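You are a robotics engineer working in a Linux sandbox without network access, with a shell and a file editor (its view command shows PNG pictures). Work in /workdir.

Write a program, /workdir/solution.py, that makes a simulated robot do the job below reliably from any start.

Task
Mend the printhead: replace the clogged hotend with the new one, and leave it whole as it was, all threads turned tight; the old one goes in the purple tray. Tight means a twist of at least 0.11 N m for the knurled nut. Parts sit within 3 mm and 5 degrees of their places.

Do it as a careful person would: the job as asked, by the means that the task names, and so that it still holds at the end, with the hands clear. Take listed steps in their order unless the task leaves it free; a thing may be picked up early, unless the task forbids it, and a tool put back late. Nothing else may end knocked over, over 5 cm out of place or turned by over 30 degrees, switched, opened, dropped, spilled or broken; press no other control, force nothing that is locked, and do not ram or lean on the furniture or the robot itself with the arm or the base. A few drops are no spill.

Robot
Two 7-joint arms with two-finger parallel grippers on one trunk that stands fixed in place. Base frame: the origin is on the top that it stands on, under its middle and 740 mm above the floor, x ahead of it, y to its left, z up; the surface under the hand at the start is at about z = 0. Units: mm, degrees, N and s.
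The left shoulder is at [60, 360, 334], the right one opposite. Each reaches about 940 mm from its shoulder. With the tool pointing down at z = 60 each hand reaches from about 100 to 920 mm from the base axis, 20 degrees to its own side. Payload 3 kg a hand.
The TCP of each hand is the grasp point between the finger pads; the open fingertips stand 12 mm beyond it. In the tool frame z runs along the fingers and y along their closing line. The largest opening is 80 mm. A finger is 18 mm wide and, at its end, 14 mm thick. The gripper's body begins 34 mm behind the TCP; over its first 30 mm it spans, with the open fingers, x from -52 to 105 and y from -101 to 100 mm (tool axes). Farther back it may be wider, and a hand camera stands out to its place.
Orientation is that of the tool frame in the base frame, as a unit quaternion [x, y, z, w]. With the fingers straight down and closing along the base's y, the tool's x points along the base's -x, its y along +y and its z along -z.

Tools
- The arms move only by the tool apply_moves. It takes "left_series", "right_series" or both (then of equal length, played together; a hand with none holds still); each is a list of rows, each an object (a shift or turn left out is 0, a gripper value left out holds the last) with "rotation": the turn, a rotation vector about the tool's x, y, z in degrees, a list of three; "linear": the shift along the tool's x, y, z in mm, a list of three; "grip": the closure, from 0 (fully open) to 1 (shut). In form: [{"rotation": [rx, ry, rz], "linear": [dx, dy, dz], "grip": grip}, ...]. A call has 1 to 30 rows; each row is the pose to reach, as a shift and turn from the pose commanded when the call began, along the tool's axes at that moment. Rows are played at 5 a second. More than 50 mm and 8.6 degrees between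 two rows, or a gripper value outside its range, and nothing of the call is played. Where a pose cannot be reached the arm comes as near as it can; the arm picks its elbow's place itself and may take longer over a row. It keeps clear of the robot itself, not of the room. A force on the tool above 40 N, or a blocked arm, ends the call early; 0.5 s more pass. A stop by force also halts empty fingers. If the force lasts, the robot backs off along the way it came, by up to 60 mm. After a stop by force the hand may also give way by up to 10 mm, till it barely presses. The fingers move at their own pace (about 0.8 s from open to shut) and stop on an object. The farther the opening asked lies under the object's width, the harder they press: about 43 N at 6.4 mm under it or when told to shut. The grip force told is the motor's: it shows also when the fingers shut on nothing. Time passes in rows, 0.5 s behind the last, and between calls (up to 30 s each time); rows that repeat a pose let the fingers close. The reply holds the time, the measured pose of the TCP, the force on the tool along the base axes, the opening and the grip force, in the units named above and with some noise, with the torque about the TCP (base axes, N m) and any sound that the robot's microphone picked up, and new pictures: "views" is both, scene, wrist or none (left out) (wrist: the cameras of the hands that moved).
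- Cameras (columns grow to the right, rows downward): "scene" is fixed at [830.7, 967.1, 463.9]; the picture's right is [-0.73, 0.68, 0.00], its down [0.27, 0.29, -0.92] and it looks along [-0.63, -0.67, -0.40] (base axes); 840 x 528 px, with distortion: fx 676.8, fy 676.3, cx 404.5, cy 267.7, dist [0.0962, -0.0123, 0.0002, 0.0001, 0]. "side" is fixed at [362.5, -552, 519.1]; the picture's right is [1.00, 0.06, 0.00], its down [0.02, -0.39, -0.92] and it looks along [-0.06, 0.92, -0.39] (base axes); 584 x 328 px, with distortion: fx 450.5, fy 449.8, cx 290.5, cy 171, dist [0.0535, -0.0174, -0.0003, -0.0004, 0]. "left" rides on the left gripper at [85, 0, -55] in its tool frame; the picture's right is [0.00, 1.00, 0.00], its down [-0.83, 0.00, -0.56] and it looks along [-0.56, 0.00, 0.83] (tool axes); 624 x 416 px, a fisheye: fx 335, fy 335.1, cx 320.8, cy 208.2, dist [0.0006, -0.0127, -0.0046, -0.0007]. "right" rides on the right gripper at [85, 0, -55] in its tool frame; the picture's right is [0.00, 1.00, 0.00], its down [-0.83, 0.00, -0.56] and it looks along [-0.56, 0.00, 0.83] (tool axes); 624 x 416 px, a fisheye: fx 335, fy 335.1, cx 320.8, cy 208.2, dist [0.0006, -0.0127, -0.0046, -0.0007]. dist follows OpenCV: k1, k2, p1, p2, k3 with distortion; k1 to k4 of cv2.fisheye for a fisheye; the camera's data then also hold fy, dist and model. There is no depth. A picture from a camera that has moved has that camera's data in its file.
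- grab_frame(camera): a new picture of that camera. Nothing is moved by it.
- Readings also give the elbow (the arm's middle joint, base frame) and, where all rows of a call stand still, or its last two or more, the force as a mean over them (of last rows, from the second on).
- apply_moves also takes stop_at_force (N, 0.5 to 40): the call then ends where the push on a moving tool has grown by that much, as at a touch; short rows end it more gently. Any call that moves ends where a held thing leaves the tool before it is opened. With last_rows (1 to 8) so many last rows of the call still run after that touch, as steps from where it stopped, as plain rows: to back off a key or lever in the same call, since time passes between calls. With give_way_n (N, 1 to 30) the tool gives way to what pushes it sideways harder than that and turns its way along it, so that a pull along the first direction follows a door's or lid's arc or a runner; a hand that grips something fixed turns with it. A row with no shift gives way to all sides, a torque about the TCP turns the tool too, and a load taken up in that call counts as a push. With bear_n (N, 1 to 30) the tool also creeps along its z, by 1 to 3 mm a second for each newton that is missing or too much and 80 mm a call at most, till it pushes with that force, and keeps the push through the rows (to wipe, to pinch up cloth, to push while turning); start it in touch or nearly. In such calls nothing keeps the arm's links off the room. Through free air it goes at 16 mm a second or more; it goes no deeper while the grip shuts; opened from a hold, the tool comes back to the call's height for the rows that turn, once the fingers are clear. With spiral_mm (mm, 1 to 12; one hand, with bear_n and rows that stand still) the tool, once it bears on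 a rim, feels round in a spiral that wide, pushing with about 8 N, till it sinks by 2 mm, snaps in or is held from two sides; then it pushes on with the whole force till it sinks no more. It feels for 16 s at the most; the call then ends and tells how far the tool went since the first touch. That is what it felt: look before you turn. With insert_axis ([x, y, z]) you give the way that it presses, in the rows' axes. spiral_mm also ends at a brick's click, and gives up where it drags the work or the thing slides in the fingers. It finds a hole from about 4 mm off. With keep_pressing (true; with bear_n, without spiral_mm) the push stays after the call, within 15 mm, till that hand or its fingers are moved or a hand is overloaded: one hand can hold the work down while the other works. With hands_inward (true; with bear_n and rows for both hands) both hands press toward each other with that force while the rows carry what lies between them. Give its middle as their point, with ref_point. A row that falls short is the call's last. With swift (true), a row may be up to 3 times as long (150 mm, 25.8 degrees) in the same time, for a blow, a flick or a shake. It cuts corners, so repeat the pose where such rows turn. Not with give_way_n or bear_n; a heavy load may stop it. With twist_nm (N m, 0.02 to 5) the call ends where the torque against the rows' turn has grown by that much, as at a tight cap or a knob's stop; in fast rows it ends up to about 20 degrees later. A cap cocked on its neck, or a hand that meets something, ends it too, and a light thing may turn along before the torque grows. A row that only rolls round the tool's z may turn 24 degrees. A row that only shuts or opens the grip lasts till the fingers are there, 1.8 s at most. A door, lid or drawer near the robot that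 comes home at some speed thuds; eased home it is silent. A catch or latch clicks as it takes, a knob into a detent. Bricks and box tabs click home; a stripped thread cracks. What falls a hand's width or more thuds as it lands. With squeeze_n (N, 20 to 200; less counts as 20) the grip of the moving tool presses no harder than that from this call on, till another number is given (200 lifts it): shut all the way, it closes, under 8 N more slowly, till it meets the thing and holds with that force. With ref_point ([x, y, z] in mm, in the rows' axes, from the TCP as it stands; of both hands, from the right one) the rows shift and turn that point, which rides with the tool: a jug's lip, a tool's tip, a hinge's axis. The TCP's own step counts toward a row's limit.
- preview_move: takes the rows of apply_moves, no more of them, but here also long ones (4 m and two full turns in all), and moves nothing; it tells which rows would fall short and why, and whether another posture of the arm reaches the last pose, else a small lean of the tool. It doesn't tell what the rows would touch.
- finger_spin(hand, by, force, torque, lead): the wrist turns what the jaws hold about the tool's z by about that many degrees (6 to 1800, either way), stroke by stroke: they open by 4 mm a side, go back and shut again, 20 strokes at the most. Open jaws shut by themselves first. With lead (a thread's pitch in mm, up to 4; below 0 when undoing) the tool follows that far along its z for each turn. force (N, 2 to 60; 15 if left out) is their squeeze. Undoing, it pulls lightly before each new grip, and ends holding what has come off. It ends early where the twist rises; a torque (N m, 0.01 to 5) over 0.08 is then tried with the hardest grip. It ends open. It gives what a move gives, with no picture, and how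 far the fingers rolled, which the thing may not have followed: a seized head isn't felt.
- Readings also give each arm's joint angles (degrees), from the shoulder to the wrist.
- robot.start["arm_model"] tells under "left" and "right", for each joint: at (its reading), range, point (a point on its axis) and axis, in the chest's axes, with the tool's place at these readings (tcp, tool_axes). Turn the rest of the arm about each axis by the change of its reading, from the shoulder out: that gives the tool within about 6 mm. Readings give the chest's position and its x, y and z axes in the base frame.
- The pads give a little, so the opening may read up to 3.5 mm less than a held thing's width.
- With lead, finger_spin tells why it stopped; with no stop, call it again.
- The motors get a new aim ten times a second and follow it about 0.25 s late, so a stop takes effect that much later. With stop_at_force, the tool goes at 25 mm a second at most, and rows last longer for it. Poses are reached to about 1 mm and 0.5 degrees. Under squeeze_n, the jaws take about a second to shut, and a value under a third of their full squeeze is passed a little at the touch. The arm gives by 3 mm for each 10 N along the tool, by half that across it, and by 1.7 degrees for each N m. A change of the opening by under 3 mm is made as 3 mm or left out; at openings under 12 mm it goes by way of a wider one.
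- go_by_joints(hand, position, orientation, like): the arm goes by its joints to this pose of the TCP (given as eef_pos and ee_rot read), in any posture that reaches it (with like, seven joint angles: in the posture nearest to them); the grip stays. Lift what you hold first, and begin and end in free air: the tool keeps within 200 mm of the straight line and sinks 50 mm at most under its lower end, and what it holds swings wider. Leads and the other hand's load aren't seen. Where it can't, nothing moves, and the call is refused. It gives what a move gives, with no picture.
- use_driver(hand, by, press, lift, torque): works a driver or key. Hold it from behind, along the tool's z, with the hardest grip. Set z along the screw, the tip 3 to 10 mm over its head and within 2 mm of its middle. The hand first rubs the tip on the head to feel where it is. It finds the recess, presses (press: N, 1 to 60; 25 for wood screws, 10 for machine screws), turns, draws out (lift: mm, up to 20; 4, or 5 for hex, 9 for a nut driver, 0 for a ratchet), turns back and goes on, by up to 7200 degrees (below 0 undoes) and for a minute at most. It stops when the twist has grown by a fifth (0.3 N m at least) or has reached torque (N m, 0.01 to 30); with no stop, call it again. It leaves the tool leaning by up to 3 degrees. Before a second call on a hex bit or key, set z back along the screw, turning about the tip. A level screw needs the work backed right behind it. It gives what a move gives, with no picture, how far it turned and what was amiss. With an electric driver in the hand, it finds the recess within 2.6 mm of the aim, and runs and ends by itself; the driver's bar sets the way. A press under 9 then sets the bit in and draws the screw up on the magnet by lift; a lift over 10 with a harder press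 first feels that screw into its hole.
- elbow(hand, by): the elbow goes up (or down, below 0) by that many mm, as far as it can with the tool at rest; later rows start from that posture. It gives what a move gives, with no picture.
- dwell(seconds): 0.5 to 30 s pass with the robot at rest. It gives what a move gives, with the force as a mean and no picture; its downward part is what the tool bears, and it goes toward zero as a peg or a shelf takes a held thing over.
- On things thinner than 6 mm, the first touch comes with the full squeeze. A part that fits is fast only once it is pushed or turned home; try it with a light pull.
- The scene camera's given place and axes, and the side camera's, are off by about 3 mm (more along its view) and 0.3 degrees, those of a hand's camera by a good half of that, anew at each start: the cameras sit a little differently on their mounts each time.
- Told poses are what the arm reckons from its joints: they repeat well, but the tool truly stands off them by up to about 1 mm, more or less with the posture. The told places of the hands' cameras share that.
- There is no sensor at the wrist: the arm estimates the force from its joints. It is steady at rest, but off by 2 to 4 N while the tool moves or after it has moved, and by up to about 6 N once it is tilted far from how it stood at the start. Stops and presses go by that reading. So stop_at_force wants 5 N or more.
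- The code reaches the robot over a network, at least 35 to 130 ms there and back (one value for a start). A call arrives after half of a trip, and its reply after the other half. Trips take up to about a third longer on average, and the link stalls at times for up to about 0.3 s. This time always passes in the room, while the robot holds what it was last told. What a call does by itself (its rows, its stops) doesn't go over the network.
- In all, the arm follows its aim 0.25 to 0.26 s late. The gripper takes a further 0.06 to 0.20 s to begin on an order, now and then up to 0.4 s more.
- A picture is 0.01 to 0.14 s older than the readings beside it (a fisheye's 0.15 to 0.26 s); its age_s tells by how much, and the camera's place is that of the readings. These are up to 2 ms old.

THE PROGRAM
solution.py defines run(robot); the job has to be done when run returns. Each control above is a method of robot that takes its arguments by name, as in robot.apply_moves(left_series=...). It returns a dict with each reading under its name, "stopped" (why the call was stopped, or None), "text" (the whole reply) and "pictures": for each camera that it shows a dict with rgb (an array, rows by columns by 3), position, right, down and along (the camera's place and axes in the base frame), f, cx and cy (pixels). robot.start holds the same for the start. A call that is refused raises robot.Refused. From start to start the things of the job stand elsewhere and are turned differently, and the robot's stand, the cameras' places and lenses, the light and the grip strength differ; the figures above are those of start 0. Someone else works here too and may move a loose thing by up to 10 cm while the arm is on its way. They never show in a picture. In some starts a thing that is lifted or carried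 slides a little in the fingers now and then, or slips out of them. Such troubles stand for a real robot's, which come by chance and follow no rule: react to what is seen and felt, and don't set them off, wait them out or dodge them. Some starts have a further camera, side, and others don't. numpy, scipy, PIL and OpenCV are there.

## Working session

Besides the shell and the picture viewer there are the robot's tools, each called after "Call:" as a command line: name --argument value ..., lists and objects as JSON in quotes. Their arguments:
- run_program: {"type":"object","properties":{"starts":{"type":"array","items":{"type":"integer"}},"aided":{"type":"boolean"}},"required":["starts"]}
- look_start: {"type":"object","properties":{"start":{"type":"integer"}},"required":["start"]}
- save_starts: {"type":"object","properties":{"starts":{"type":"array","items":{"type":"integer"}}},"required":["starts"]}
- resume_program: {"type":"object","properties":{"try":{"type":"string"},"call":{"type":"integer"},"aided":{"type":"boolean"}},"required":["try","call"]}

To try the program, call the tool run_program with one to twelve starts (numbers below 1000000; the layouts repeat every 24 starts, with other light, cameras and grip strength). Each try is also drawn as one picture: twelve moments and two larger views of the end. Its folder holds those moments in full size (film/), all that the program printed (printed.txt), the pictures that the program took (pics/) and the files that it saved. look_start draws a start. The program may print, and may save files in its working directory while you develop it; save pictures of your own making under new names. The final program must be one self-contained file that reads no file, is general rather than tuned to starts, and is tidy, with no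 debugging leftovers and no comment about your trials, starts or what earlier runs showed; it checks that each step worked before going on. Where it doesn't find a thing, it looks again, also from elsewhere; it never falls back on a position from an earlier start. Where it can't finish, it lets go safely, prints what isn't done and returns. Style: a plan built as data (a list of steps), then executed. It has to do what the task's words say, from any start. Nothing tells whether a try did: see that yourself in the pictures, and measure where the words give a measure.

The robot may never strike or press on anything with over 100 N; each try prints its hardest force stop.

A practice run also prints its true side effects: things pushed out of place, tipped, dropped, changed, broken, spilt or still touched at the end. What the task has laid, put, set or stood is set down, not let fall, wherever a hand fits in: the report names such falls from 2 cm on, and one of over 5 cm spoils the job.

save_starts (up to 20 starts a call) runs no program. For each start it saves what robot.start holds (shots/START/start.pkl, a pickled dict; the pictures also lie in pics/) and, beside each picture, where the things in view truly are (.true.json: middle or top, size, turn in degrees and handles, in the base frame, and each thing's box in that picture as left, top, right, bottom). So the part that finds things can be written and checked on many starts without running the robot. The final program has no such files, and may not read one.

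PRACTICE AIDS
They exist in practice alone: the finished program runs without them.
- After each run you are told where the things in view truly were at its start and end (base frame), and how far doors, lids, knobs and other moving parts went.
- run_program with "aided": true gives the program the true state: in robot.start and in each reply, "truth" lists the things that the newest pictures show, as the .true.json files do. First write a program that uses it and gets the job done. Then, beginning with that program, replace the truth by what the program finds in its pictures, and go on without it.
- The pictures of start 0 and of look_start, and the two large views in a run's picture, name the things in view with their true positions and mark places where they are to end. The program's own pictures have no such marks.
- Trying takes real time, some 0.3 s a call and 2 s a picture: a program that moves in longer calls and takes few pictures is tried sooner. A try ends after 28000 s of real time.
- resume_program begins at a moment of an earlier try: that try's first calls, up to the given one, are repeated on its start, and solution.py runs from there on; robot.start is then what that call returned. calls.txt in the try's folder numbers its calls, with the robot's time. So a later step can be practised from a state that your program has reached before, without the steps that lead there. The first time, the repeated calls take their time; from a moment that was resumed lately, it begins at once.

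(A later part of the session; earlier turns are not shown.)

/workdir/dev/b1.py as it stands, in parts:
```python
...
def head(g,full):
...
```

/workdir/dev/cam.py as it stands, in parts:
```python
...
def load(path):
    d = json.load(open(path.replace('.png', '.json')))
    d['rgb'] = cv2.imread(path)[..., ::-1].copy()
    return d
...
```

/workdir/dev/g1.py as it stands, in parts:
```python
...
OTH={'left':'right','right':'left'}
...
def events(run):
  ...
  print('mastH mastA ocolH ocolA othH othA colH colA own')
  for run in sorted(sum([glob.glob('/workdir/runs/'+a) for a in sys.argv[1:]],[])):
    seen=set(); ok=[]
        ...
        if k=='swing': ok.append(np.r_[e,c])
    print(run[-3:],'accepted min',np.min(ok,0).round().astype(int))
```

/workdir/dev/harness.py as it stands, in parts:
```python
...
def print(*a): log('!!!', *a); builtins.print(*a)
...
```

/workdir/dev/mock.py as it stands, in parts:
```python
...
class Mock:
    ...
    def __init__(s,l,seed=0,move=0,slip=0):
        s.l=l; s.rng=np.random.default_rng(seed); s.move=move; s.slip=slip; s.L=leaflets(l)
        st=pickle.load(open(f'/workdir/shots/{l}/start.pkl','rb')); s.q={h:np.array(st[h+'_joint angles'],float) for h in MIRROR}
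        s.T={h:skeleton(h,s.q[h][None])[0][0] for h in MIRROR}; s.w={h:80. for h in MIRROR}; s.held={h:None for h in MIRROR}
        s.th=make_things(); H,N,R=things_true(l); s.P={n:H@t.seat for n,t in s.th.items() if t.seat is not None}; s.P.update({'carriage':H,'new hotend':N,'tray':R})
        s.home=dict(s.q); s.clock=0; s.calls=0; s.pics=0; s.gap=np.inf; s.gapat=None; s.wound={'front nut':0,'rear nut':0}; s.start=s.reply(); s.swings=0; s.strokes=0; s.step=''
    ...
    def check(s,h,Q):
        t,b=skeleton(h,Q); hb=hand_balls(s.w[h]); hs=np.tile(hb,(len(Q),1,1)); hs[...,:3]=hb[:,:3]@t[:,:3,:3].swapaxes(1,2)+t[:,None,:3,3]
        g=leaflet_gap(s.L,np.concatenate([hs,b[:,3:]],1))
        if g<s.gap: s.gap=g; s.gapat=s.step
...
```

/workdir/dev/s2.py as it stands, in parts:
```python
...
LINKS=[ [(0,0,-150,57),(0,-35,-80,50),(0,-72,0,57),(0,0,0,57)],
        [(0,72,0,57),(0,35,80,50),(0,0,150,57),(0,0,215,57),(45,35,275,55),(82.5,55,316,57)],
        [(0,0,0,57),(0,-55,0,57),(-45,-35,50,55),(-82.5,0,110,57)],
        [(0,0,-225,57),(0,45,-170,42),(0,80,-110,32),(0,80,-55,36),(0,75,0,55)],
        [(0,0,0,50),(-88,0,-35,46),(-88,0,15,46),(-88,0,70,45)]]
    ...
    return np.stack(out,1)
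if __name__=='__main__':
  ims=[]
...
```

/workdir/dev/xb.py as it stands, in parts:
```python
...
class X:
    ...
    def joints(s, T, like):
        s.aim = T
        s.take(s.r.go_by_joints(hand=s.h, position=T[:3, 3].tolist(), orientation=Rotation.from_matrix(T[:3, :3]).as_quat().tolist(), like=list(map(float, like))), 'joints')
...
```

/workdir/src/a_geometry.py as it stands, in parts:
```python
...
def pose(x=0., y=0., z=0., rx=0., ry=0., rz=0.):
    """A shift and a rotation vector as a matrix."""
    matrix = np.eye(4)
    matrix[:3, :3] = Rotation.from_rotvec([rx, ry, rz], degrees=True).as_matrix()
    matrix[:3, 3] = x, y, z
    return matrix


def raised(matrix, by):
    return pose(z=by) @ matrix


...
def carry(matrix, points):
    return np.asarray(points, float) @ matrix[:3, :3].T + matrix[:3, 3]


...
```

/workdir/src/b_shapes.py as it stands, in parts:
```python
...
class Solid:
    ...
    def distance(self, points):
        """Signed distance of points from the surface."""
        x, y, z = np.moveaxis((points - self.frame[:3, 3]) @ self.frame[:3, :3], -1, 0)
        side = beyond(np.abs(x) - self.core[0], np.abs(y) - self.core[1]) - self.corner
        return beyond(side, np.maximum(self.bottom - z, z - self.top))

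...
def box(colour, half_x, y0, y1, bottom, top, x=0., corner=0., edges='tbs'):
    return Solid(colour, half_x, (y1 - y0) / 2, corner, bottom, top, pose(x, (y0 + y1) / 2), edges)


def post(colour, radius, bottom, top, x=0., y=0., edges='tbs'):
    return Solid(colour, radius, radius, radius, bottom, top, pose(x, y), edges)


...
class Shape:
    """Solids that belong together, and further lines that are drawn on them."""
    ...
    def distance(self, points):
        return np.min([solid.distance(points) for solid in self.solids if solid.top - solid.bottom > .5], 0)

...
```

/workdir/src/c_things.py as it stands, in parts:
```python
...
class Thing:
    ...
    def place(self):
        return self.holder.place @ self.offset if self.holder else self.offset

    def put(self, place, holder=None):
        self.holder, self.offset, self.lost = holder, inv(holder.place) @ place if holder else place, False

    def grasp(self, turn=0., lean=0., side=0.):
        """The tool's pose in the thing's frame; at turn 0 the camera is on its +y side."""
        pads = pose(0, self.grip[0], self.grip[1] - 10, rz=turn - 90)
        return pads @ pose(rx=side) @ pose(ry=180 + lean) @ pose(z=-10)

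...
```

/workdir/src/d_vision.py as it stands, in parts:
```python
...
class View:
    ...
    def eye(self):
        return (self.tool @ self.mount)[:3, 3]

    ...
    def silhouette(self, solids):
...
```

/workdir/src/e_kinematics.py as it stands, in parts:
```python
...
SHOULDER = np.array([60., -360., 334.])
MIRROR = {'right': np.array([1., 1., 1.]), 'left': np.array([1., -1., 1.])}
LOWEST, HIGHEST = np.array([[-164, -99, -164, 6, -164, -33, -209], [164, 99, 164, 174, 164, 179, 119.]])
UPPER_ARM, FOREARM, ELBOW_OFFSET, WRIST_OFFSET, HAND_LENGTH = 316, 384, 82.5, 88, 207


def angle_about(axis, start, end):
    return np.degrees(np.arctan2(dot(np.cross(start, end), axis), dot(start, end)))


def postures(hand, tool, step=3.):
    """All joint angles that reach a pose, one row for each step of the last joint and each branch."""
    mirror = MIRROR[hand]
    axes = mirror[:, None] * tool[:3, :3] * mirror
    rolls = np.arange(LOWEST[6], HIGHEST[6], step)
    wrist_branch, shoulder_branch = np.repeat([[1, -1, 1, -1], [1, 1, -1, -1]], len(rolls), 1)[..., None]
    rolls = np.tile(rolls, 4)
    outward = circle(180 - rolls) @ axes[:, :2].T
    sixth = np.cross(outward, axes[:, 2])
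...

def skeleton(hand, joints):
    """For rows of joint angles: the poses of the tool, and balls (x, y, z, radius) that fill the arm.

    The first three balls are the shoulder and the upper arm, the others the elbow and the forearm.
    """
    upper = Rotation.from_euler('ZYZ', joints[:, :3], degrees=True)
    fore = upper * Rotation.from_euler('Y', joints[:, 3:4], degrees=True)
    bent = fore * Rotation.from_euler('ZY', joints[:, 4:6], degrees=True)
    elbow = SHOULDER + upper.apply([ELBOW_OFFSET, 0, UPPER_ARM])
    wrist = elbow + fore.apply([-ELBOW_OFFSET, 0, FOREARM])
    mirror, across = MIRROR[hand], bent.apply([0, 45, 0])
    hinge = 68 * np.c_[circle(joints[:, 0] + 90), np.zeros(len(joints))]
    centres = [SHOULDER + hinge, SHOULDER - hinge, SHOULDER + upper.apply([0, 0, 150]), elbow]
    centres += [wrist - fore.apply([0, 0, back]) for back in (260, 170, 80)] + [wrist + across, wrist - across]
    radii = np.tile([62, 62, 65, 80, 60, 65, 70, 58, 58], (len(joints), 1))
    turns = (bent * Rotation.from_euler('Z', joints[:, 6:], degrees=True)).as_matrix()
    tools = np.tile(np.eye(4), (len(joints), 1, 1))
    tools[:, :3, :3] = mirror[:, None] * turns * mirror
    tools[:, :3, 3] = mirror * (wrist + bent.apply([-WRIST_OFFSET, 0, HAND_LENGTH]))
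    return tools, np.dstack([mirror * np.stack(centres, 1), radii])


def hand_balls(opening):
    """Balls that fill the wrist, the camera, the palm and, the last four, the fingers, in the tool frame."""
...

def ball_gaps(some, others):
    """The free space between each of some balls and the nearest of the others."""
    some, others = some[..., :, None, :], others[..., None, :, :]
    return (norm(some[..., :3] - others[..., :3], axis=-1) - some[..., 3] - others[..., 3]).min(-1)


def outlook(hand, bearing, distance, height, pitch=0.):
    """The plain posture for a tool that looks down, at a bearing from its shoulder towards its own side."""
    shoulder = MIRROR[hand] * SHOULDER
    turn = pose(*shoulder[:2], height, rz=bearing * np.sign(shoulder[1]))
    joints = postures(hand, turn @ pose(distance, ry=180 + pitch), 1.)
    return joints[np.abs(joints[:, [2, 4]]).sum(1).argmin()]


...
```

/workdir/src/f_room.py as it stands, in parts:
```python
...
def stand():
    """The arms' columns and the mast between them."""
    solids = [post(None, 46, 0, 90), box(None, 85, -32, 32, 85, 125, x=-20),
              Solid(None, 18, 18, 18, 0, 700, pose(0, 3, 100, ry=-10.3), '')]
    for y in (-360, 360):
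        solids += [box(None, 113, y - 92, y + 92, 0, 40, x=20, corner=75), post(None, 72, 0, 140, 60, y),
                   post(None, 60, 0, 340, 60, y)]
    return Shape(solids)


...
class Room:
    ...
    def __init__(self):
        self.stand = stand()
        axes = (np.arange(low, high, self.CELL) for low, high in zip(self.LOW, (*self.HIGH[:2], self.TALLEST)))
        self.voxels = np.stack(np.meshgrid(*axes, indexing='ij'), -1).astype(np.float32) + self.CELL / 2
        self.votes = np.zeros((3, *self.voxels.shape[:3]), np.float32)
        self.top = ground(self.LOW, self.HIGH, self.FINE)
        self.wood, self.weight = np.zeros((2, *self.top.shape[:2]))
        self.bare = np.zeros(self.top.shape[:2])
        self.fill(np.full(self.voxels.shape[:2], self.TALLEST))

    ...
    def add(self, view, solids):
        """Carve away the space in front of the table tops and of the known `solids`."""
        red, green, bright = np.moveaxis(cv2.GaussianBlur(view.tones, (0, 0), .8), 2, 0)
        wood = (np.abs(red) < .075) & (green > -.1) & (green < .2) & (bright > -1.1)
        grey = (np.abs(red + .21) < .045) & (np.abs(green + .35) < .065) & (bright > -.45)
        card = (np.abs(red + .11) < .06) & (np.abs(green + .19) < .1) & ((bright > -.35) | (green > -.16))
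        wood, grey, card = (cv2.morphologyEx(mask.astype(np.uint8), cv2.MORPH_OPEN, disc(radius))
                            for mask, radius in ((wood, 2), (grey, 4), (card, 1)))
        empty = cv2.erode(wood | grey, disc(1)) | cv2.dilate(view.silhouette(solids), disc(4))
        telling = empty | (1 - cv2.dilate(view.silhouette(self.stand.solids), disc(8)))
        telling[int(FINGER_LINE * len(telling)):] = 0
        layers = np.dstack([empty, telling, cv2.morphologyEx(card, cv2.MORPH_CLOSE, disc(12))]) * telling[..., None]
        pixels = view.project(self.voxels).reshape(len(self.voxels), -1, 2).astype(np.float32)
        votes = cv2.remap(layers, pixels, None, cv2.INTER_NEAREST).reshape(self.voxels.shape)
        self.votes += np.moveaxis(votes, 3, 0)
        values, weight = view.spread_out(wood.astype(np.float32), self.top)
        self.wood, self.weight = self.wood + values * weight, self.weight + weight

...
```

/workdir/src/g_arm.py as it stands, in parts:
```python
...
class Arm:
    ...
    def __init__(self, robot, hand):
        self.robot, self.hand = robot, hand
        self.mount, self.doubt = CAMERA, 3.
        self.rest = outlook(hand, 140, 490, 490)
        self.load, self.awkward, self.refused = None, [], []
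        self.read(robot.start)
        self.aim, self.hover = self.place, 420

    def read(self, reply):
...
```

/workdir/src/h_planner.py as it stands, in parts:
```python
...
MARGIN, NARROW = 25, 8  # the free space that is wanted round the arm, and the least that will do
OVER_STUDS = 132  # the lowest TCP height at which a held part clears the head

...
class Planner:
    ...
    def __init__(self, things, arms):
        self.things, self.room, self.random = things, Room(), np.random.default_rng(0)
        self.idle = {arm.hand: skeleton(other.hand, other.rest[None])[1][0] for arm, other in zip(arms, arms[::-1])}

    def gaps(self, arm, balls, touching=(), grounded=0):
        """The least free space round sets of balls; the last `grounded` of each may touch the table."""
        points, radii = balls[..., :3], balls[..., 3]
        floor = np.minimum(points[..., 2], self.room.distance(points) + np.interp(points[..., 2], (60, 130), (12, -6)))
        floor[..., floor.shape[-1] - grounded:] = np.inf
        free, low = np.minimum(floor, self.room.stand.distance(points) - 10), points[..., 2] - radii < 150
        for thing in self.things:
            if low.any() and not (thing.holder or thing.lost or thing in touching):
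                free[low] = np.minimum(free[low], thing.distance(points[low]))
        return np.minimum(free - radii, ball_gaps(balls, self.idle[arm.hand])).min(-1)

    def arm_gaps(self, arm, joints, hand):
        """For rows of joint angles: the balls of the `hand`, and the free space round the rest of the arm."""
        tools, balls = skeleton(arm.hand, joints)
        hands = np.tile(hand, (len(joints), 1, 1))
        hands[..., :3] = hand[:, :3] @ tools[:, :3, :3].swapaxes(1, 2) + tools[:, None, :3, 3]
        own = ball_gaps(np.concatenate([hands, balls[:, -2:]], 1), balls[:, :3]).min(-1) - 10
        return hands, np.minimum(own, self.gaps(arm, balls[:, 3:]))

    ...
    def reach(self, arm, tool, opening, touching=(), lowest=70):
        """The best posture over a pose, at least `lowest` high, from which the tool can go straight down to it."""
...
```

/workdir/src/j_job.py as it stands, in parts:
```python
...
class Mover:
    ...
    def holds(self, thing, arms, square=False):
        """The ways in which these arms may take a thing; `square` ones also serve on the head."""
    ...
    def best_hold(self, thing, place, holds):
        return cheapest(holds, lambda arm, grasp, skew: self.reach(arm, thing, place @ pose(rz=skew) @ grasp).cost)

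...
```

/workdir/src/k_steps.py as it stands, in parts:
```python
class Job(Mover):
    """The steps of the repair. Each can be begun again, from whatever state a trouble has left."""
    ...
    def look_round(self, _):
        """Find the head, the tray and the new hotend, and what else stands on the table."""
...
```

View /tmp/m.png

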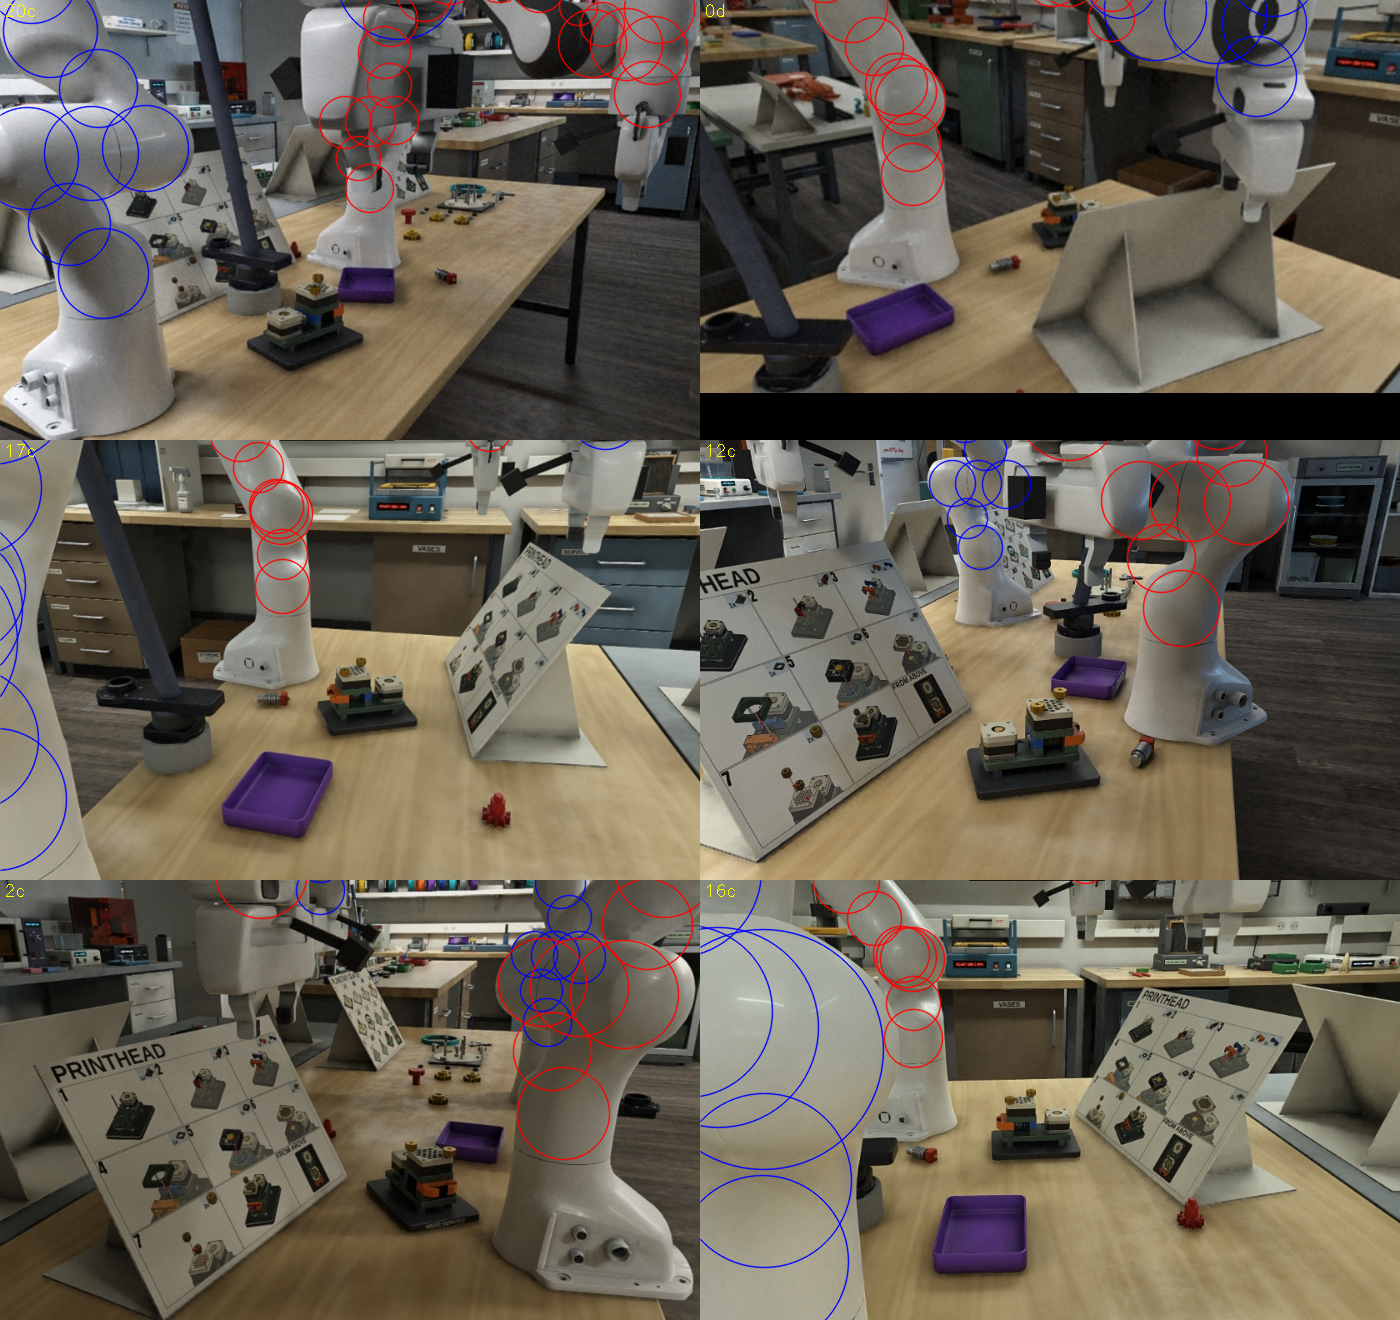

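```bash
cd /workdir/dev; cat > g2.py <<'E'
from g1 import *
from s2 import balls as B0,LINKS
balls=lambda h,Q:B0(h,Q,False)
NB=np.cumsum([0]+[len(x) for x in LINKS]); LN=np.repeat(['L1','L23','L4','L5','L67'],[len(x) for x in LINKS])
def gapm(a,b): return norm(a[...,:,None,:3]-b[...,None,:,:3],axis=-1)-a[...,:,None,3]-b[...,None,:,3]
def cats(h,Q,w,qo):
    t,_=skeleton(h,Q); b=balls(h,Q); hb=hand_balls(w)[2:]; hs=np.tile(hb,(len(Q),1,1)); hs[...,:3]=hb[:,:3]@t[:,:3,:3].swapaxes(1,2)+t[:,None,:3,3]
    ob=balls(OTH[h],qo[None]); al=np.concatenate([b,hs],1); out={}
    def add(n,G,o1=0,o2=0): i=np.unravel_index(G.argmin(),G.shape); out[n]=(round(G.min()),int(i[1]+o1),int(i[2]+o2) if len(i)>2 else -1)
    add('idle',gapm(al[:,4:],ob),4); add('own',gapm(al[:,NB[3]+2:],b[:,:8]),NB[3]+2); add('fold',gapm(hs,b[:,NB[2]:NB[4]]),NB[5],NB[2])
    for n,S in (('mast',mast),('ocol',Shape(cols[OTH[h]].solids[:2])),('col',Shape(cols[h].solids[:2]))): add(n,S.distance(al[:,NB[2]:,:3])-al[:,NB[2]:,3],NB[2])
    return {k:v for k,v in out.items() if v[0]<50}
if __name__=='__main__':
  for run in sorted(sum([glob.glob('/workdir/runs/'+a) for a in sys.argv[1:]],[])):
    seen=set(); ok={}
    for k,h,a,b,w,qo in events(run):
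        e=cats(h,b[None],w,qo); key=(k,tuple(b[:6]))
        if k=='REF' and key not in seen: print(run[-3:],k,h[0],b.astype(int),'end',e,'path',{k:v for k,v in cats(h,np.linspace(a,b,30),w,qo).items() if v!=e.get(k)})
        seen.add(key)
        if k!='REF':
            for n,v in e.items(): ok[n]=min(ok.get(n,(99,)),v)
    print(run[-3:],'accepted min',ok)
  for run in glob.glob('/workdir/runs/016*'):
    f=open(run+'/data.pkl','rb'); prev=None
    while 1:
        try: tag,h,q,acc=pickle.load(f)
        except EOFError: break
        qo=outlook(OTH[h],140,490,490)
        if acc: print(tag,'acc',cats(h,q[None],80,qo),'ref',cats(h,prev[None],80,qo) if prev is not None else None); prev=None
        else: prev=q
E
python3 g2.py '015*' '017*' | sed 's/np.int64//g' | cut -c1-220; python3 -c "
from g2 import *
print(NB); print(hand_balls(80)[2:])"
```

```text
120 REF l [ 34 -66 -79 166 -74  70 -49] end {'own': (10, 17, 2)} path {}
120 REF l [  34  -88  -79  166  -74   70 -139] end {'own': (10, 17, 2)} path {}
120 REF l [  34  -76  -79  166  -74   70 -169] end {'own': (10, 17, 2)} path {}
120 REF l [  34  -82  -78  165  -73   66 -118] end {'own': (17, 17, 2)} path {}
120 REF l [  34  -74  -78  165  -73   66 -122] end {'own': (17, 17, 2)} path {}
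120 REF r [  59   31   20   81  -17   58 -112] end {'idle': (4, 18, 7)} path {}
120 REF r [  62   45   20   80  -17   58 -114] end {'idle': (16, 18, 3)} path {}
120 accepted min {'own': (18, 17, 2), 'idle': (7, 18, 7), 'ocol': (39, 30, -1)}
122 REF r [  79   35    0   95    0   50 -109] end {'idle': (6, 18, 2), 'ocol': (45, 36, -1)} path {}
122 accepted min {'idle': (14, 18, 7)}
124 accepted min {}
127 REF l [  43  -73  -80  168  -77   76 -179] end {'own': (-3, 17, 2)} path {}
127 REF l [  44  -82  -80  167  -75   73 -179] end {'own': (4, 17, 2)} path {}
127 accepted min {'own': (20, 17, 2)}
132 REF r [ 75  41  -7  45   6  72 -94] end {'idle': (25, 18, 8)} path {}
132 REF r [ 75  63  -7  45   6  72 -94] end {'idle': (11, 18, 4)} path {}
132 REF r [ 75  41  -6  45   6  72 -64] end {'idle': (21, 18, 8)} path {}
132 REF r [ 75  63  -6  45   6  72 -64] end {'idle': (7, 18, 4)} path {}
132 REF r [ 75  58  -7  45   6  72 -34] end {'idle': (11, 18, 5)} path {}
132 REF r [71 57  1 46  1 70 -2] end {'idle': (20, 18, 5)} path {}
132 accepted min {'idle': (30, 18, 7)}
137 REF r [ 49  18  36 131   2  26  31] end {'idle': (21, 29, 1)} path {}
137 REF r [ 92  17  -5 125   2  38  36] end {'idle': (12, 29, 1), 'mast': (26, 16, -1)} path {'idle': (10, 29, 1)}
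137 REF r [ 86  15   1 130  24  28  16] end {'idle': (20, 29, 1), 'mast': (41, 16, -1)} path {'mast': (7, 16, -1)}
137 REF r [ 89  18  -1 128  12  28  25] end {'idle': (18, 29, 1), 'mast': (25, 16, -1)} path {'mast': (7, 16, -1)}
137 accepted min {'idle': (31, 31, 1), 'mast': (7, 16, -1)}
139 REF r [  62   37   17   93    9   60 -119] end {'idle': (31, 18, 6), 'ocol': (25, 36, -1)} path {'idle': (12, 18, 6)}
139 REF r [  84   35  -11   92   27   65 -129] end {'idle': (12, 18, 6), 'ocol': (43, 36, -1)} path {'ocol': (41, 36, -1)}
139 REF r [  96   39  -25   91   37   67 -134] end {'idle': (2, 18, 5), 'ocol': (26, 36, -1)} path {}
139 REF r [  38   47   47   93  -16   61 -104] end {'idle': (40, 34, 0), 'ocol': (27, 36, -1)} path {'idle': (34, 18, 6)}
139 accepted min {'idle': (14, 18, 7), 'ocol': (41, 36, -1)}
140 accepted min {'mast': (36, 18, -1), 'idle': (30, 18, 3)}
145 accepted min {'mast': (5, 18, -1), 'ocol': (26, 32, -1), 'idle': (34, 26, 1)}
148 accepted min {}
149 REF l [  86   26  -59  130 -106  -21   46] end {} path {}
149 REF l [  86   -5  -60  139 -125  -24   35] end {} path {}
149 accepted min {'mast': (6, 18, -1), 'ocol': (33, 26, -1)}
164 accepted min {}
(-25, 180) acc {'idle': (14, 18, 2)} ref {'idle': (4, 18, 2)}
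(-25, 135) acc {'idle': (17, 18, 2), 'ocol': (45, 35, -1)} ref {'idle': (9, 18, 2), 'ocol': (37, 35, -1)}
(-25, 90) acc {'idle': (11, 31, 0), 'ocol': (39, 33, -1)} ref {'idle': (4, 31, 0), 'ocol': (33, 33, -1)}
(-25, 45) acc {'idle': (17, 18, 2), 'ocol': (45, 35, -1)} ref {'idle': (9, 18, 2), 'ocol': (37, 35, -1)}
(-25, 0) acc {'idle': (12, 26, 0)} ref {'idle': (5, 26, 0)}
(-25, -45) acc {'idle': (27, 26, 0), 'ocol': (36, 36, -1)} ref {'idle': (21, 30, 1), 'ocol': (29, 36, -1)}
(-25, -90) acc {'idle': (11, 32, 0), 'ocol': (38, 34, -1)} ref {'idle': (4, 32, 0), 'ocol': (33, 34, -1)}
(-25, -135) acc {'idle': (12, 18, 2), 'ocol': (38, 36, -1)} ref {'idle': (2, 18, 2), 'ocol': (29, 36, -1)}
(0, 180) acc {'idle': (28, 18, 5)} ref {'idle': (22, 18, 5)}
(0, 135) acc {'idle': (35, 18, 5)} ref {'idle': (21, 18, 5)}
(0, 90) acc {'idle': (28, 18, 5)} ref {'idle': (22, 18, 5)}
(0, 45) acc {'idle': (34, 18, 5)} ref {'idle': (21, 18, 5)}
(0, 0) acc {'idle': (27, 18, 5)} ref {'idle': (22, 18, 5)}
(0, -90) acc {'idle': (13, 32, 0), 'ocol': (39, 34, -1)} ref {'idle': (4, 32, 0), 'ocol': (33, 34, -1)}
(0, -135) acc {'idle': (34, 18, 5)} ref {'idle': (21, 18, 5)}
(-80, 180) acc {'idle': (18, 21, 2), 'mast': (31, 16, -1)} ref {'idle': (12, 21, 2), 'mast': (34, 16, -1)}
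(-80, 135) acc {'idle': (38, 29, 1), 'mast': (20, 16, -1)} ref {'idle': (30, 29, 1), 'mast': (21, 16, -1)}
(-80, 90) acc {'idle': (23, 29, 1), 'mast': (13, 16, -1)} ref {'idle': (16, 29, 1), 'mast': (18, 16, -1)}
(-80, 0) acc {'idle': (27, 26, 1), 'mast': (45, 18, -1)} ref {'idle': (20, 26, 1), 'mast': (49, 18, -1)}
(-80, -45) acc {'idle': (45, 30, 1), 'mast': (22, 16, -1)} ref {'idle': (38, 30, 1), 'mast': (20, 16, -1)}
(-80, -90) acc {'idle': (24, 30, 1), 'mast': (16, 16, -1)} ref {'idle': (16, 30, 1), 'mast': (18, 16, -1)}
(-80, -135) acc {'idle': (18, 21, 2), 'mast': (32, 16, -1), 'ocol': (44, 36, -1)} ref {'idle': (12, 21, 2), 'mast': (35, 16, -1), 'ocol': (37, 36, -1)}
(-50, 180) acc {'idle': (25, 18, 2)} ref {'idle': (21, 18, 2)}
(-50, 135) acc {'idle': (21, 29, 1), 'ocol': (44, 35, -1)} ref {'idle': (14, 29, 1), 'ocol': (37, 35, -1)}
(-50, 90) acc {'idle': (19, 31, 0), 'ocol': (45, 33, -1)} ref {'idle': (12, 31, 0), 'ocol': (39, 33, -1)}
(-50, 45) acc {'idle': (24, 26, 1), 'ocol': (44, 35, -1)} ref {'idle': (17, 26, 1), 'ocol': (37, 35, -1)}
(-50, 0) acc {'idle': (16, 18, 2), 'mast': (13, 13, -1)} ref {'idle': (12, 18, 2), 'mast': (13, 13, -1)}
(-50, -45) acc {'idle': (28, 30, 1)} ref {'idle': (21, 30, 1), 'ocol': (44, 36, -1)}
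(-50, -90) acc {'idle': (19, 32, 0), 'ocol': (44, 34, -1)} ref {'idle': (12, 32, 0), 'ocol': (39, 34, -1)}
(-50, -135) acc {'idle': (30, 32, 0), 'ocol': (36, 36, -1)} ref {'idle': (24, 32, 0), 'ocol': (29, 36, -1)}
('normal', 180) acc {'own': (14, 17, 2)} ref None
('normal', 135) acc {'own': (40, 19, 4), 'mast': (41, 10, -1)} ref None
('normal', 90) acc {} ref None
('normal', 45) acc {} ref None
('normal', 0) acc {} ref None
('normal', -45) acc {'own': (39, 18, 2)} ref None
('normal', -90) acc {} ref None
('normal', -135) acc {'own': (39, 18, 2)} ref None
('flip', 180) acc {'own': (12, 21, 4)} ref {'own': (6, 21, 4)}
('flip', 135) acc {'own': (13, 21, 4)} ref {'own': (7, 21, 4)}
('flip', 90) acc {'own': (18, 21, 4), 'col': (45, 33, -1)} ref {'own': (12, 31, 0), 'col': (39, 33, -1)}
('flip', 45) acc {'own': (19, 21, 4)} ref {'own': (12, 21, 4)}
('flip', 0) acc {'own': (4, 26, 0)} ref {'own': (-3, 26, 0)}
('flip', -45) acc {'own': (12, 21, 4)} ref {'own': (7, 21, 4)}
('flip', -90) acc {'own': (13, 32, 0), 'col': (39, 34, -1)} ref {'own': (4, 32, 0), 'col': (33, 34, -1)}
('flip', -135) acc {'own': (12, 21, 4)} ref {'own': (7, 21, 4)}
[ 0  4 10 14 19 23]
[[  0.   0. -66.  32.]
 [-38.   0. -80.  22.]
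 [ 50.   0. -80.  18.]
 [ 90.   0. -60.  24.]
 [  0.  42. -66.  32.]
 [  0. -42. -66.  32.]
 [  0.  78. -74.  27.]
 [  0. -78. -74.  27.]
 [  0.  84. -52.  20.]
 [  0. -84. -52.  20.]
 [  0.  57. -20.  15.]
 [  0. -57. -20.  15.]
 [  0.  47.   1.  11.]
 [  0. -47.   1.  11.]]
```

```bash
cd /workdir; cp -r src /tmp/src_v1; python3 - <<'E'
import re
p='src/e_kinematics.py'; s=open(p).read()
a=s.index('def skeleton'); b=s.index('def ball_gaps')
s=s[:a]+'''def skeleton(hand, joints):
    """For rows of joint angles: the poses of the tool, and the balls that fill the arm."""
    mirror, turn, origin, centres = MIRROR[hand], np.eye(3), SHOULDER, []
    for angles, (axis, offset, balls) in zip(joints.T, LINKS):
        origin = origin + turn @ offset
        turn = turn @ Rotation.from_euler(axis, angles[:, None], degrees=True).as_matrix()
        centres.append(origin[..., None, :] + np.array(balls)[:, :3] @ turn.swapaxes(1, 2))
    tools = np.tile(np.eye(4), (len(joints), 1, 1))
    tools[:, :3, :3] = mirror[:, None] * turn * mirror
    tools[:, :3, 3] = mirror * (origin + HAND_LENGTH * turn[..., 2])
    return tools, np.dstack([mirror * np.concatenate(centres, 1), np.tile(RADII, (len(joints), 1))])


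def hand_balls(opening):
    """Balls that fill the wrist, the camera, the palm and, the last four, the fingers, in the tool frame."""
    balls = [(0, 0, -195, 46), (0, 0, -66, 32), (-38, 0, -80, 22), (50, 0, -80, 18), (90, 0, -60, 24)]
    for y, z, radius in ((42, -66, 32), (80, -78, 28), (84, -52, 20),
                         (opening / 2 + 17, -20, 15), (opening / 2 + 7, 1, 11)):
        balls += [(0, y, z, radius), (0, -y, z, radius)]
    return np.array(balls, float)


'''+s[b:]
s=s.replace('''316, 384, 82.5, 88, 207
''','''316, 384, 82.5, 88, 207

# For each joint: its axis, its place on the link before, and balls (x, y, z, radius) that fill its own link.
LINKS = (
    ('z', (0, 0, 0), ((0, 0, -150, 58), (0, -36, -76, 60), (0, -72, 0, 57), (0, 0, 0, 57))),
    ('y', (0, 0, 0), ((0, 72, 0, 57), (0, 36, 76, 60), (0, 0, 150, 58))),
    ('z', (0, 0, 0), ((0, 0, 220, 58), (41, 28, 268, 62), (ELBOW_OFFSET, 55, UPPER_ARM, 57))),
    ('y', (ELBOW_OFFSET, 0, UPPER_ARM), ((0, -55, 0, 57), (-41, -28, 50, 60), (-ELBOW_OFFSET, 0, 110, 58))),
    ('z', (-ELBOW_OFFSET, 0, FOREARM), ((0, 15, -205, 58), (0, 55, -135, 48), (0, 72, -65, 45), (0, 75, 0, 55))),
    ('y', (0, 0, 0), ((0, 0, 0, 50), (-WRIST_OFFSET, 0, -30, 47))),
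    ('z', (-WRIST_OFFSET, 0, 0), ((0, 0, 65, 48),)),
)
RADII = [ball[3] for _, _, balls in LINKS for ball in balls]
TRUNK, FOLDING = 8, 15  # the balls before the first of these are the shoulder; those from the second on can meet it
''')
open(p,'w').write(s)

p='src/f_room.py'; s=open(p).read()
s=s.replace('''        solids += [box(None, 113, y - 92, y + 92, 0, 40, x=20, corner=75), post(None, 72, 0, 140, 60, y),
                   post(None, 60, 0, 340, 60, y)]
''','''        solids += [box(None, 113, y - 92, y + 92, 0, 40, x=20, corner=75), post(None, 86, 0, 160, 60, y)]
''')
s=s.replace('''        self.stand = stand()
''','''        self.stand = stand()
        self.columns = [post(None, 60, 0, 340, 60, y) for y in (-360, 360)]
''').replace("view.silhouette(self.stand.solids)","view.silhouette(self.stand.solids + self.columns)")
open(p,'w').write(s)

p='src/h_planner.py'; s=open(p).read()
s=s.replace("OVER_STUDS = 132","SHYNESS = 14  # the robot keeps its own parts this far apart\nOVER_STUDS = 132")
s=s.replace("[1][0] for arm, other in zip(arms, arms[::-1])}","[1][0, :10] for arm, other in zip(arms, arms[::-1])}")
s=s.replace("self.room.stand.distance(points) - 10)","self.room.stand.distance(points) - SHYNESS)")
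s=s.replace("ball_gaps(balls, self.idle[arm.hand])).min(-1)","ball_gaps(balls, self.idle[arm.hand]) - SHYNESS).min(-1)")
s=s.replace("own = ball_gaps(np.concatenate([hands, balls[:, -2:]], 1), balls[:, :3]).min(-1) - 10","own = ball_gaps(np.concatenate([hands, balls[:, FOLDING:]], 1), balls[:, :TRUNK]).min(-1) - SHYNESS")
s=s.replace("self.gaps(arm, balls[:, 3:]))","self.gaps(arm, balls[:, TRUNK:]))")
open(p,'w').write(s)
p='src/g_arm.py'; s=open(p).read()
s=s.replace("outlook(hand, 140, 490, 490)","outlook(hand, 140, 620, 520)")
open(p,'w').write(s)
E
cd dev; cat > l2.py <<'E'
from mock import *
import mock
def mk(l):
    W=mock.W=Mock(l); job=W.job=Job(W); job.look_round(None); t=job.things['new hotend']; t.put(W.P['new hotend']); job.head.put(W.P['carriage']); job.tray.put(W.P['tray']); return W,job
if __name__=='__main__':
  print(outlook('left',140,620,520).round(), outlook('left',140,560,560).round())
  for l in map(int,sys.argv[1:]):
    W,job=mk(l); t0=time.time(); out=[]
    for part in job.things.values():
        if part.holder is job.head: out.append('%s %s'%(part.name[:6],'/'.join('%.1f'%job.best_hold(part,part.place,job.holds(part,[a],True))[0] for a in job.arms)))
    print(l,' | '.join(out))
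    t=job.things['new hotend']
    for a in job.arms:
        c,h=job.best_hold(t,t.place,job.holds(t,[a]))
        if h: T=t.place@pose(rz=h.skew)@h.grasp; print('     new',a.hand,'%.1f (own %.1f)'%(c,h.cost),'skew',h.skew,'z axis',h.grasp[:3,2],job.reach(a,t,T).joints.round())
    print('     %.0f s'%(time.time()-t0))
E
sed -i 's/np.concatenate(\[hs,b\[:,3:\]\],1))/np.concatenate([hs,b[:,8:]],1))/' mock.py
export OMP_NUM_THREADS=1; (python3 l2.py 0 2 3 6 7 11 > /tmp/a.txt 2>&1 & python3 l2.py 12 16 17 18 19 20 > /tmp/b.txt 2>&1; wait); cat /tmp/a.txt /tmp/b.txt
```

```text
[-140.   13.    0.   73.   -0.   93.    0.] [-140.    3.    0.   81.   -0.   96.    0.]
0 old ho 4.3/inf | clamp 3.3/inf | duct 6.6/inf | shroud 4.2/inf | fan 4.2/inf | grille 4.2/inf | rear n 2.0/inf | front  5.1/inf
     new left 6.9 (own 5.0) skew 0 z axis [-0.    0.77 -0.64] [-70. -24.  63. 164.  28.  83.  -9.]
     new right 3.5 (own 2.3) skew 0 z axis [ 0.24  0.   -0.97] [  64.   39.   14.   93.    1.   39. -134.]
     5 s
2 old ho inf/0.8 | clamp 8.5/0.4 | duct inf/inf | shroud inf/0.9 | fan inf/0.9 | grille inf/0.7 | rear n 5.3/0.2 | front  inf/3.9
     new left 6.9 (own 2.3) skew 0 z axis [-0.24  0.   -0.97] [  86.    4.  -20.  164. -149.  -24.  -69.]
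     new right 3.5 (own 2.3) skew 0 z axis [-0.24  0.   -0.97] [ 68.  15.  21. 131.  16.  33.   1.]
     5 s
3 old ho 6.0/inf | clamp 4.2/inf | duct 6.6/inf | shroud 6.1/inf | fan 6.1/inf | grille 6.1/inf | rear n 3.2/inf | front  6.2/inf
     new left 10.2 (own 4.4) skew -20 z axis [-0.24 -0.17 -0.96] [  65.  -17.  -53.  158.  156.  -18. -124.]
     new right 6.7 (own 5.4) skew -40 z axis [-0.24 -0.   -0.97] [66. 55.  5. 59. -9. 80. 71.]
     7 s
6 old ho 5.9/0.2 | clamp 6.1/0.3 | duct 6.7/0.4 | shroud 5.6/0.2 | fan 5.4/0.2 | grille 5.4/0.2 | rear n 6.3/0.3 | front  6.7/0.3
     new left 6.7 (own 2.4) skew 0 z axis [ 0.24 -0.17 -0.96] [ -56.    7.    5.  161. -152.  -26.  -34.]
     new right 6.4 (own 1.4) skew 0 z axis [-0.24 -0.   -0.97] [  47.   78.   68.   52.  -57.   70. -134.]
     7 s
7 old ho 3.5/inf | clamp 3.3/inf | duct 3.4/inf | shroud 3.1/inf | fan 3.0/inf | grille 2.9/inf | rear n 0.9/inf | front  4.0/inf
     new left 14.2 (own 8.4) skew 20 z axis [-0.16  0.77 -0.62] [-107.   70.   87.  165.  -52.  108.   26.]
     new right 11.9 (own 6.3) skew 20 z axis [-0.23  0.34 -0.91] [ 52.  66.  47.  56. -20.  78. -69.]
     4 s
11 old ho 3.5/inf | clamp 3.3/inf | duct 3.3/inf | shroud 3.2/inf | fan 3.1/inf | grille 3.0/inf | rear n 1.2/inf | front  4.1/inf
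     new left 5.4 (own 1.4) skew 0 z axis [ 0.24 -0.   -0.97] [  15.   -3.  -21.  164. -151.  -26.  -44.]
     new right 0.2 (own 0.0) skew 0 z axis [ 0. -0. -1.] [ 75.  33.  -1.  98.   0.  49. -94.]
     5 s
[-140.   13.    0.   73.   -0.   93.    0.] [-140.    3.    0.   81.   -0.   96.    0.]
12 old ho 6.2/1.8 | clamp 6.7/0.7 | duct 5.5/4.4 | shroud 6.1/1.8 | fan 6.1/1.8 | grille 6.1/1.8 | rear n 7.1/inf | front  5.3/1.6
     new left 10.3 (own 2.4) skew 0 z axis [ 0.24 -0.17 -0.96] [ -35.    6.  -23.  164. -157.  -27.  -49.]
     4 s
16 old ho 6.1/0.3 | clamp 6.3/0.4 | duct 6.8/0.4 | shroud 5.8/0.3 | fan 5.8/0.3 | grille 5.8/0.3 | rear n 6.0/0.2 | front  5.8/0.3
     new left 7.7 (own 1.0) skew 0 z axis [-0.    0.17 -0.98] [  -3.   19.   87.  162.  153.  -26. -104.]
     new right 3.8 (own 2.0) skew 0 z axis [-0.    0.34 -0.94] [ 73.  14.  13. 133.  33.  27.  91.]
     7 s
17 old ho 6.7/0.4 | clamp 6.8/0.5 | duct 6.6/0.4 | shroud 6.7/0.4 | fan 6.7/0.4 | grille 6.7/0.4 | rear n 6.1/0.2 | front  6.8/0.2
     new left 13.8 (own 10.4) skew -40 z axis [ 0.16  0.77 -0.62] [ 15. -20.  51. 166.  28.  82.  16.]
     new right 9.7 (own 7.5) skew -40 z axis [-0.    0.57 -0.82] [ 20.  33.  62. 133.  14.  22.  91.]
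     6 s
18 old ho 7.2/inf | clamp 7.0/0.2 | duct 5.8/inf | shroud 6.9/inf | fan 6.9/inf | grille 6.9/inf | rear n 4.2/inf | front  6.4/inf
     new left 4.7 (own 2.0) skew 0 z axis [-0.    0.34 -0.94] [-65. -22.  16. 169.  15.  53.   6.]
     6 s
19 old ho 6.7/inf | clamp 5.3/inf | duct 6.3/inf | shroud 6.7/inf | fan 6.7/inf | grille 6.7/inf | rear n 4.0/inf | front  5.8/inf
     new left 12.0 (own 9.3) skew -20 z axis [-0.16 -0.77 -0.62] [ 18. -15.   5. 169.   8.  78.  21.]
     new right 7.4 (own 5.4) skew -20 z axis [-0.23 -0.34 -0.91] [  39.   36.   41.  110.    1.   33. -109.]
     5 s
20 old ho 4.8/5.0 | clamp 3.0/4.8 | duct 3.4/1.8 | shroud 4.0/4.9 | fan 3.8/4.7 | grille 2.8/3.6 | rear n 0.5/3.6 | front  1.5/1.3
     new left 5.5 (own 4.9) skew 0 z axis [-0.2   0.57 -0.79] [ 17. -15.  -5. 164.  -3.  68. -24.]
     new right 1.3 (own 0.9) skew 0 z axis [ 0.  0. -1.] [ 68.  40.   8.  87.  -6.  54. -69.]
     7 s
```

```bash
cd /workdir/dev; cat > l3.py <<'E'
from l2 import *
for l,names in ((2,('duct','front nut','shroud','old hotend')),(12,('duct','rear nut')),(18,('duct',))):
  W,job=mk(l); P=job.planner
  for n in names:
    t=job.things[n]
    for arm in job.arms:
      for turn in (0,180):
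        o=[]
        for lean in (-15,-10,-5,0,5,10,15):
            tool=t.place@t.grasp(turn,lean); hand=hand_balls(t.width+12); gs=[]
            for z in (tool[2,3],105,132):
                T=raised(tool,z-tool[2,3]); Q=postures(arm.hand,T,5.); Q=Q[np.abs(Q[:,2])<110]
                if not len(Q): gs.append(-99); continue
                g=P.gaps(arm,np.c_[carry(T,hand[:,:3]),hand[:,3]],[t,job.head],4); gs.append(min(g,P.arm_gaps(arm,Q,hand)[1].max()))
            o.append('%d:%.0f'%(lean,min(gs)))
        print(l,n,arm.hand,turn,*o)
E
python3 l3.py
```

```text
2 duct left 0 -15:-99 -10:10 -5:-12 0:-5 5:-12 10:-48 15:-99
2 duct left 180 -15:-99 -10:-48 -5:-20 0:-18 5:-16 10:-14 15:-99
2 duct right 0 -15:18 -10:10 -5:3 0:-5 5:-12 10:-20 15:-38
2 duct right 180 -15:-38 -10:-21 -5:-20 0:-18 5:-16 10:-14 15:-10
2 front nut left 0 -15:-99 -10:10 -5:-13 0:-5 5:-6 10:-99 15:-99
2 front nut left 180 -15:-99 -10:-99 -5:-38 0:-33 5:-25 10:-17 15:-99
2 front nut right 0 -15:18 -10:12 -5:6 0:-0 5:-6 10:-19 15:-40
2 front nut right 180 -15:-41 -10:-40 -5:-38 0:-33 5:-25 10:-17 15:-9
2 shroud left 0 -15:-99 -10:18 -5:11 0:-5 5:11 10:-35 15:-48
2 shroud left 180 -15:-48 -10:-35 -5:-12 0:-9 5:-6 10:-2 15:-99
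2 shroud right 0 -15:41 -10:33 -5:26 0:18 5:11 10:3 15:-16
2 shroud right 180 -15:-16 -10:-14 -5:-12 0:-9 5:-6 10:-2 15:2
2 old hotend left 0 -15:-99 -10:18 -5:11 0:-5 5:11 10:3 15:-35
2 old hotend left 180 -15:-35 -10:-14 -5:-12 0:-9 5:-6 10:-2 15:-99
2 old hotend right 0 -15:41 -10:34 -5:26 0:19 5:11 10:3 15:-16
2 old hotend right 180 -15:-16 -10:-14 -5:-12 0:-9 5:-6 10:-2 15:2
12 duct left 0 -15:3 -10:-41 -5:61 0:38 5:24 10:59 15:9
12 duct left 180 -15:9 -10:21 -5:20 0:29 5:33 10:-41 15:28
12 duct right 0 -15:48 -10:39 -5:21 0:14 5:-2 10:-17 15:-30
12 duct right 180 -15:-30 -10:-17 -5:-2 0:14 5:21 10:39 15:45
12 rear nut left 0 -15:81 -10:85 -5:46 0:95 5:81 10:106 15:30
12 rear nut left 180 -15:30 -10:55 -5:70 0:74 5:46 10:86 15:94
12 rear nut right 0 -15:-99 -10:-99 -5:-99 0:-99 5:-99 10:-99 15:-99
12 rear nut right 180 -15:-99 -10:-99 -5:-99 0:-99 5:-99 10:-99 15:-99
18 duct left 0 -15:70 -10:70 -5:71 0:72 5:73 10:74 15:76
18 duct left 180 -15:73 -10:74 -5:73 0:72 5:71 10:70 15:70
18 duct right 0 -15:65 -10:-99 -5:-99 0:-99 5:-99 10:-99 15:-99
18 duct right 180 -15:-99 -10:-99 -5:-99 0:-99 5:-99 10:-99 15:65
```

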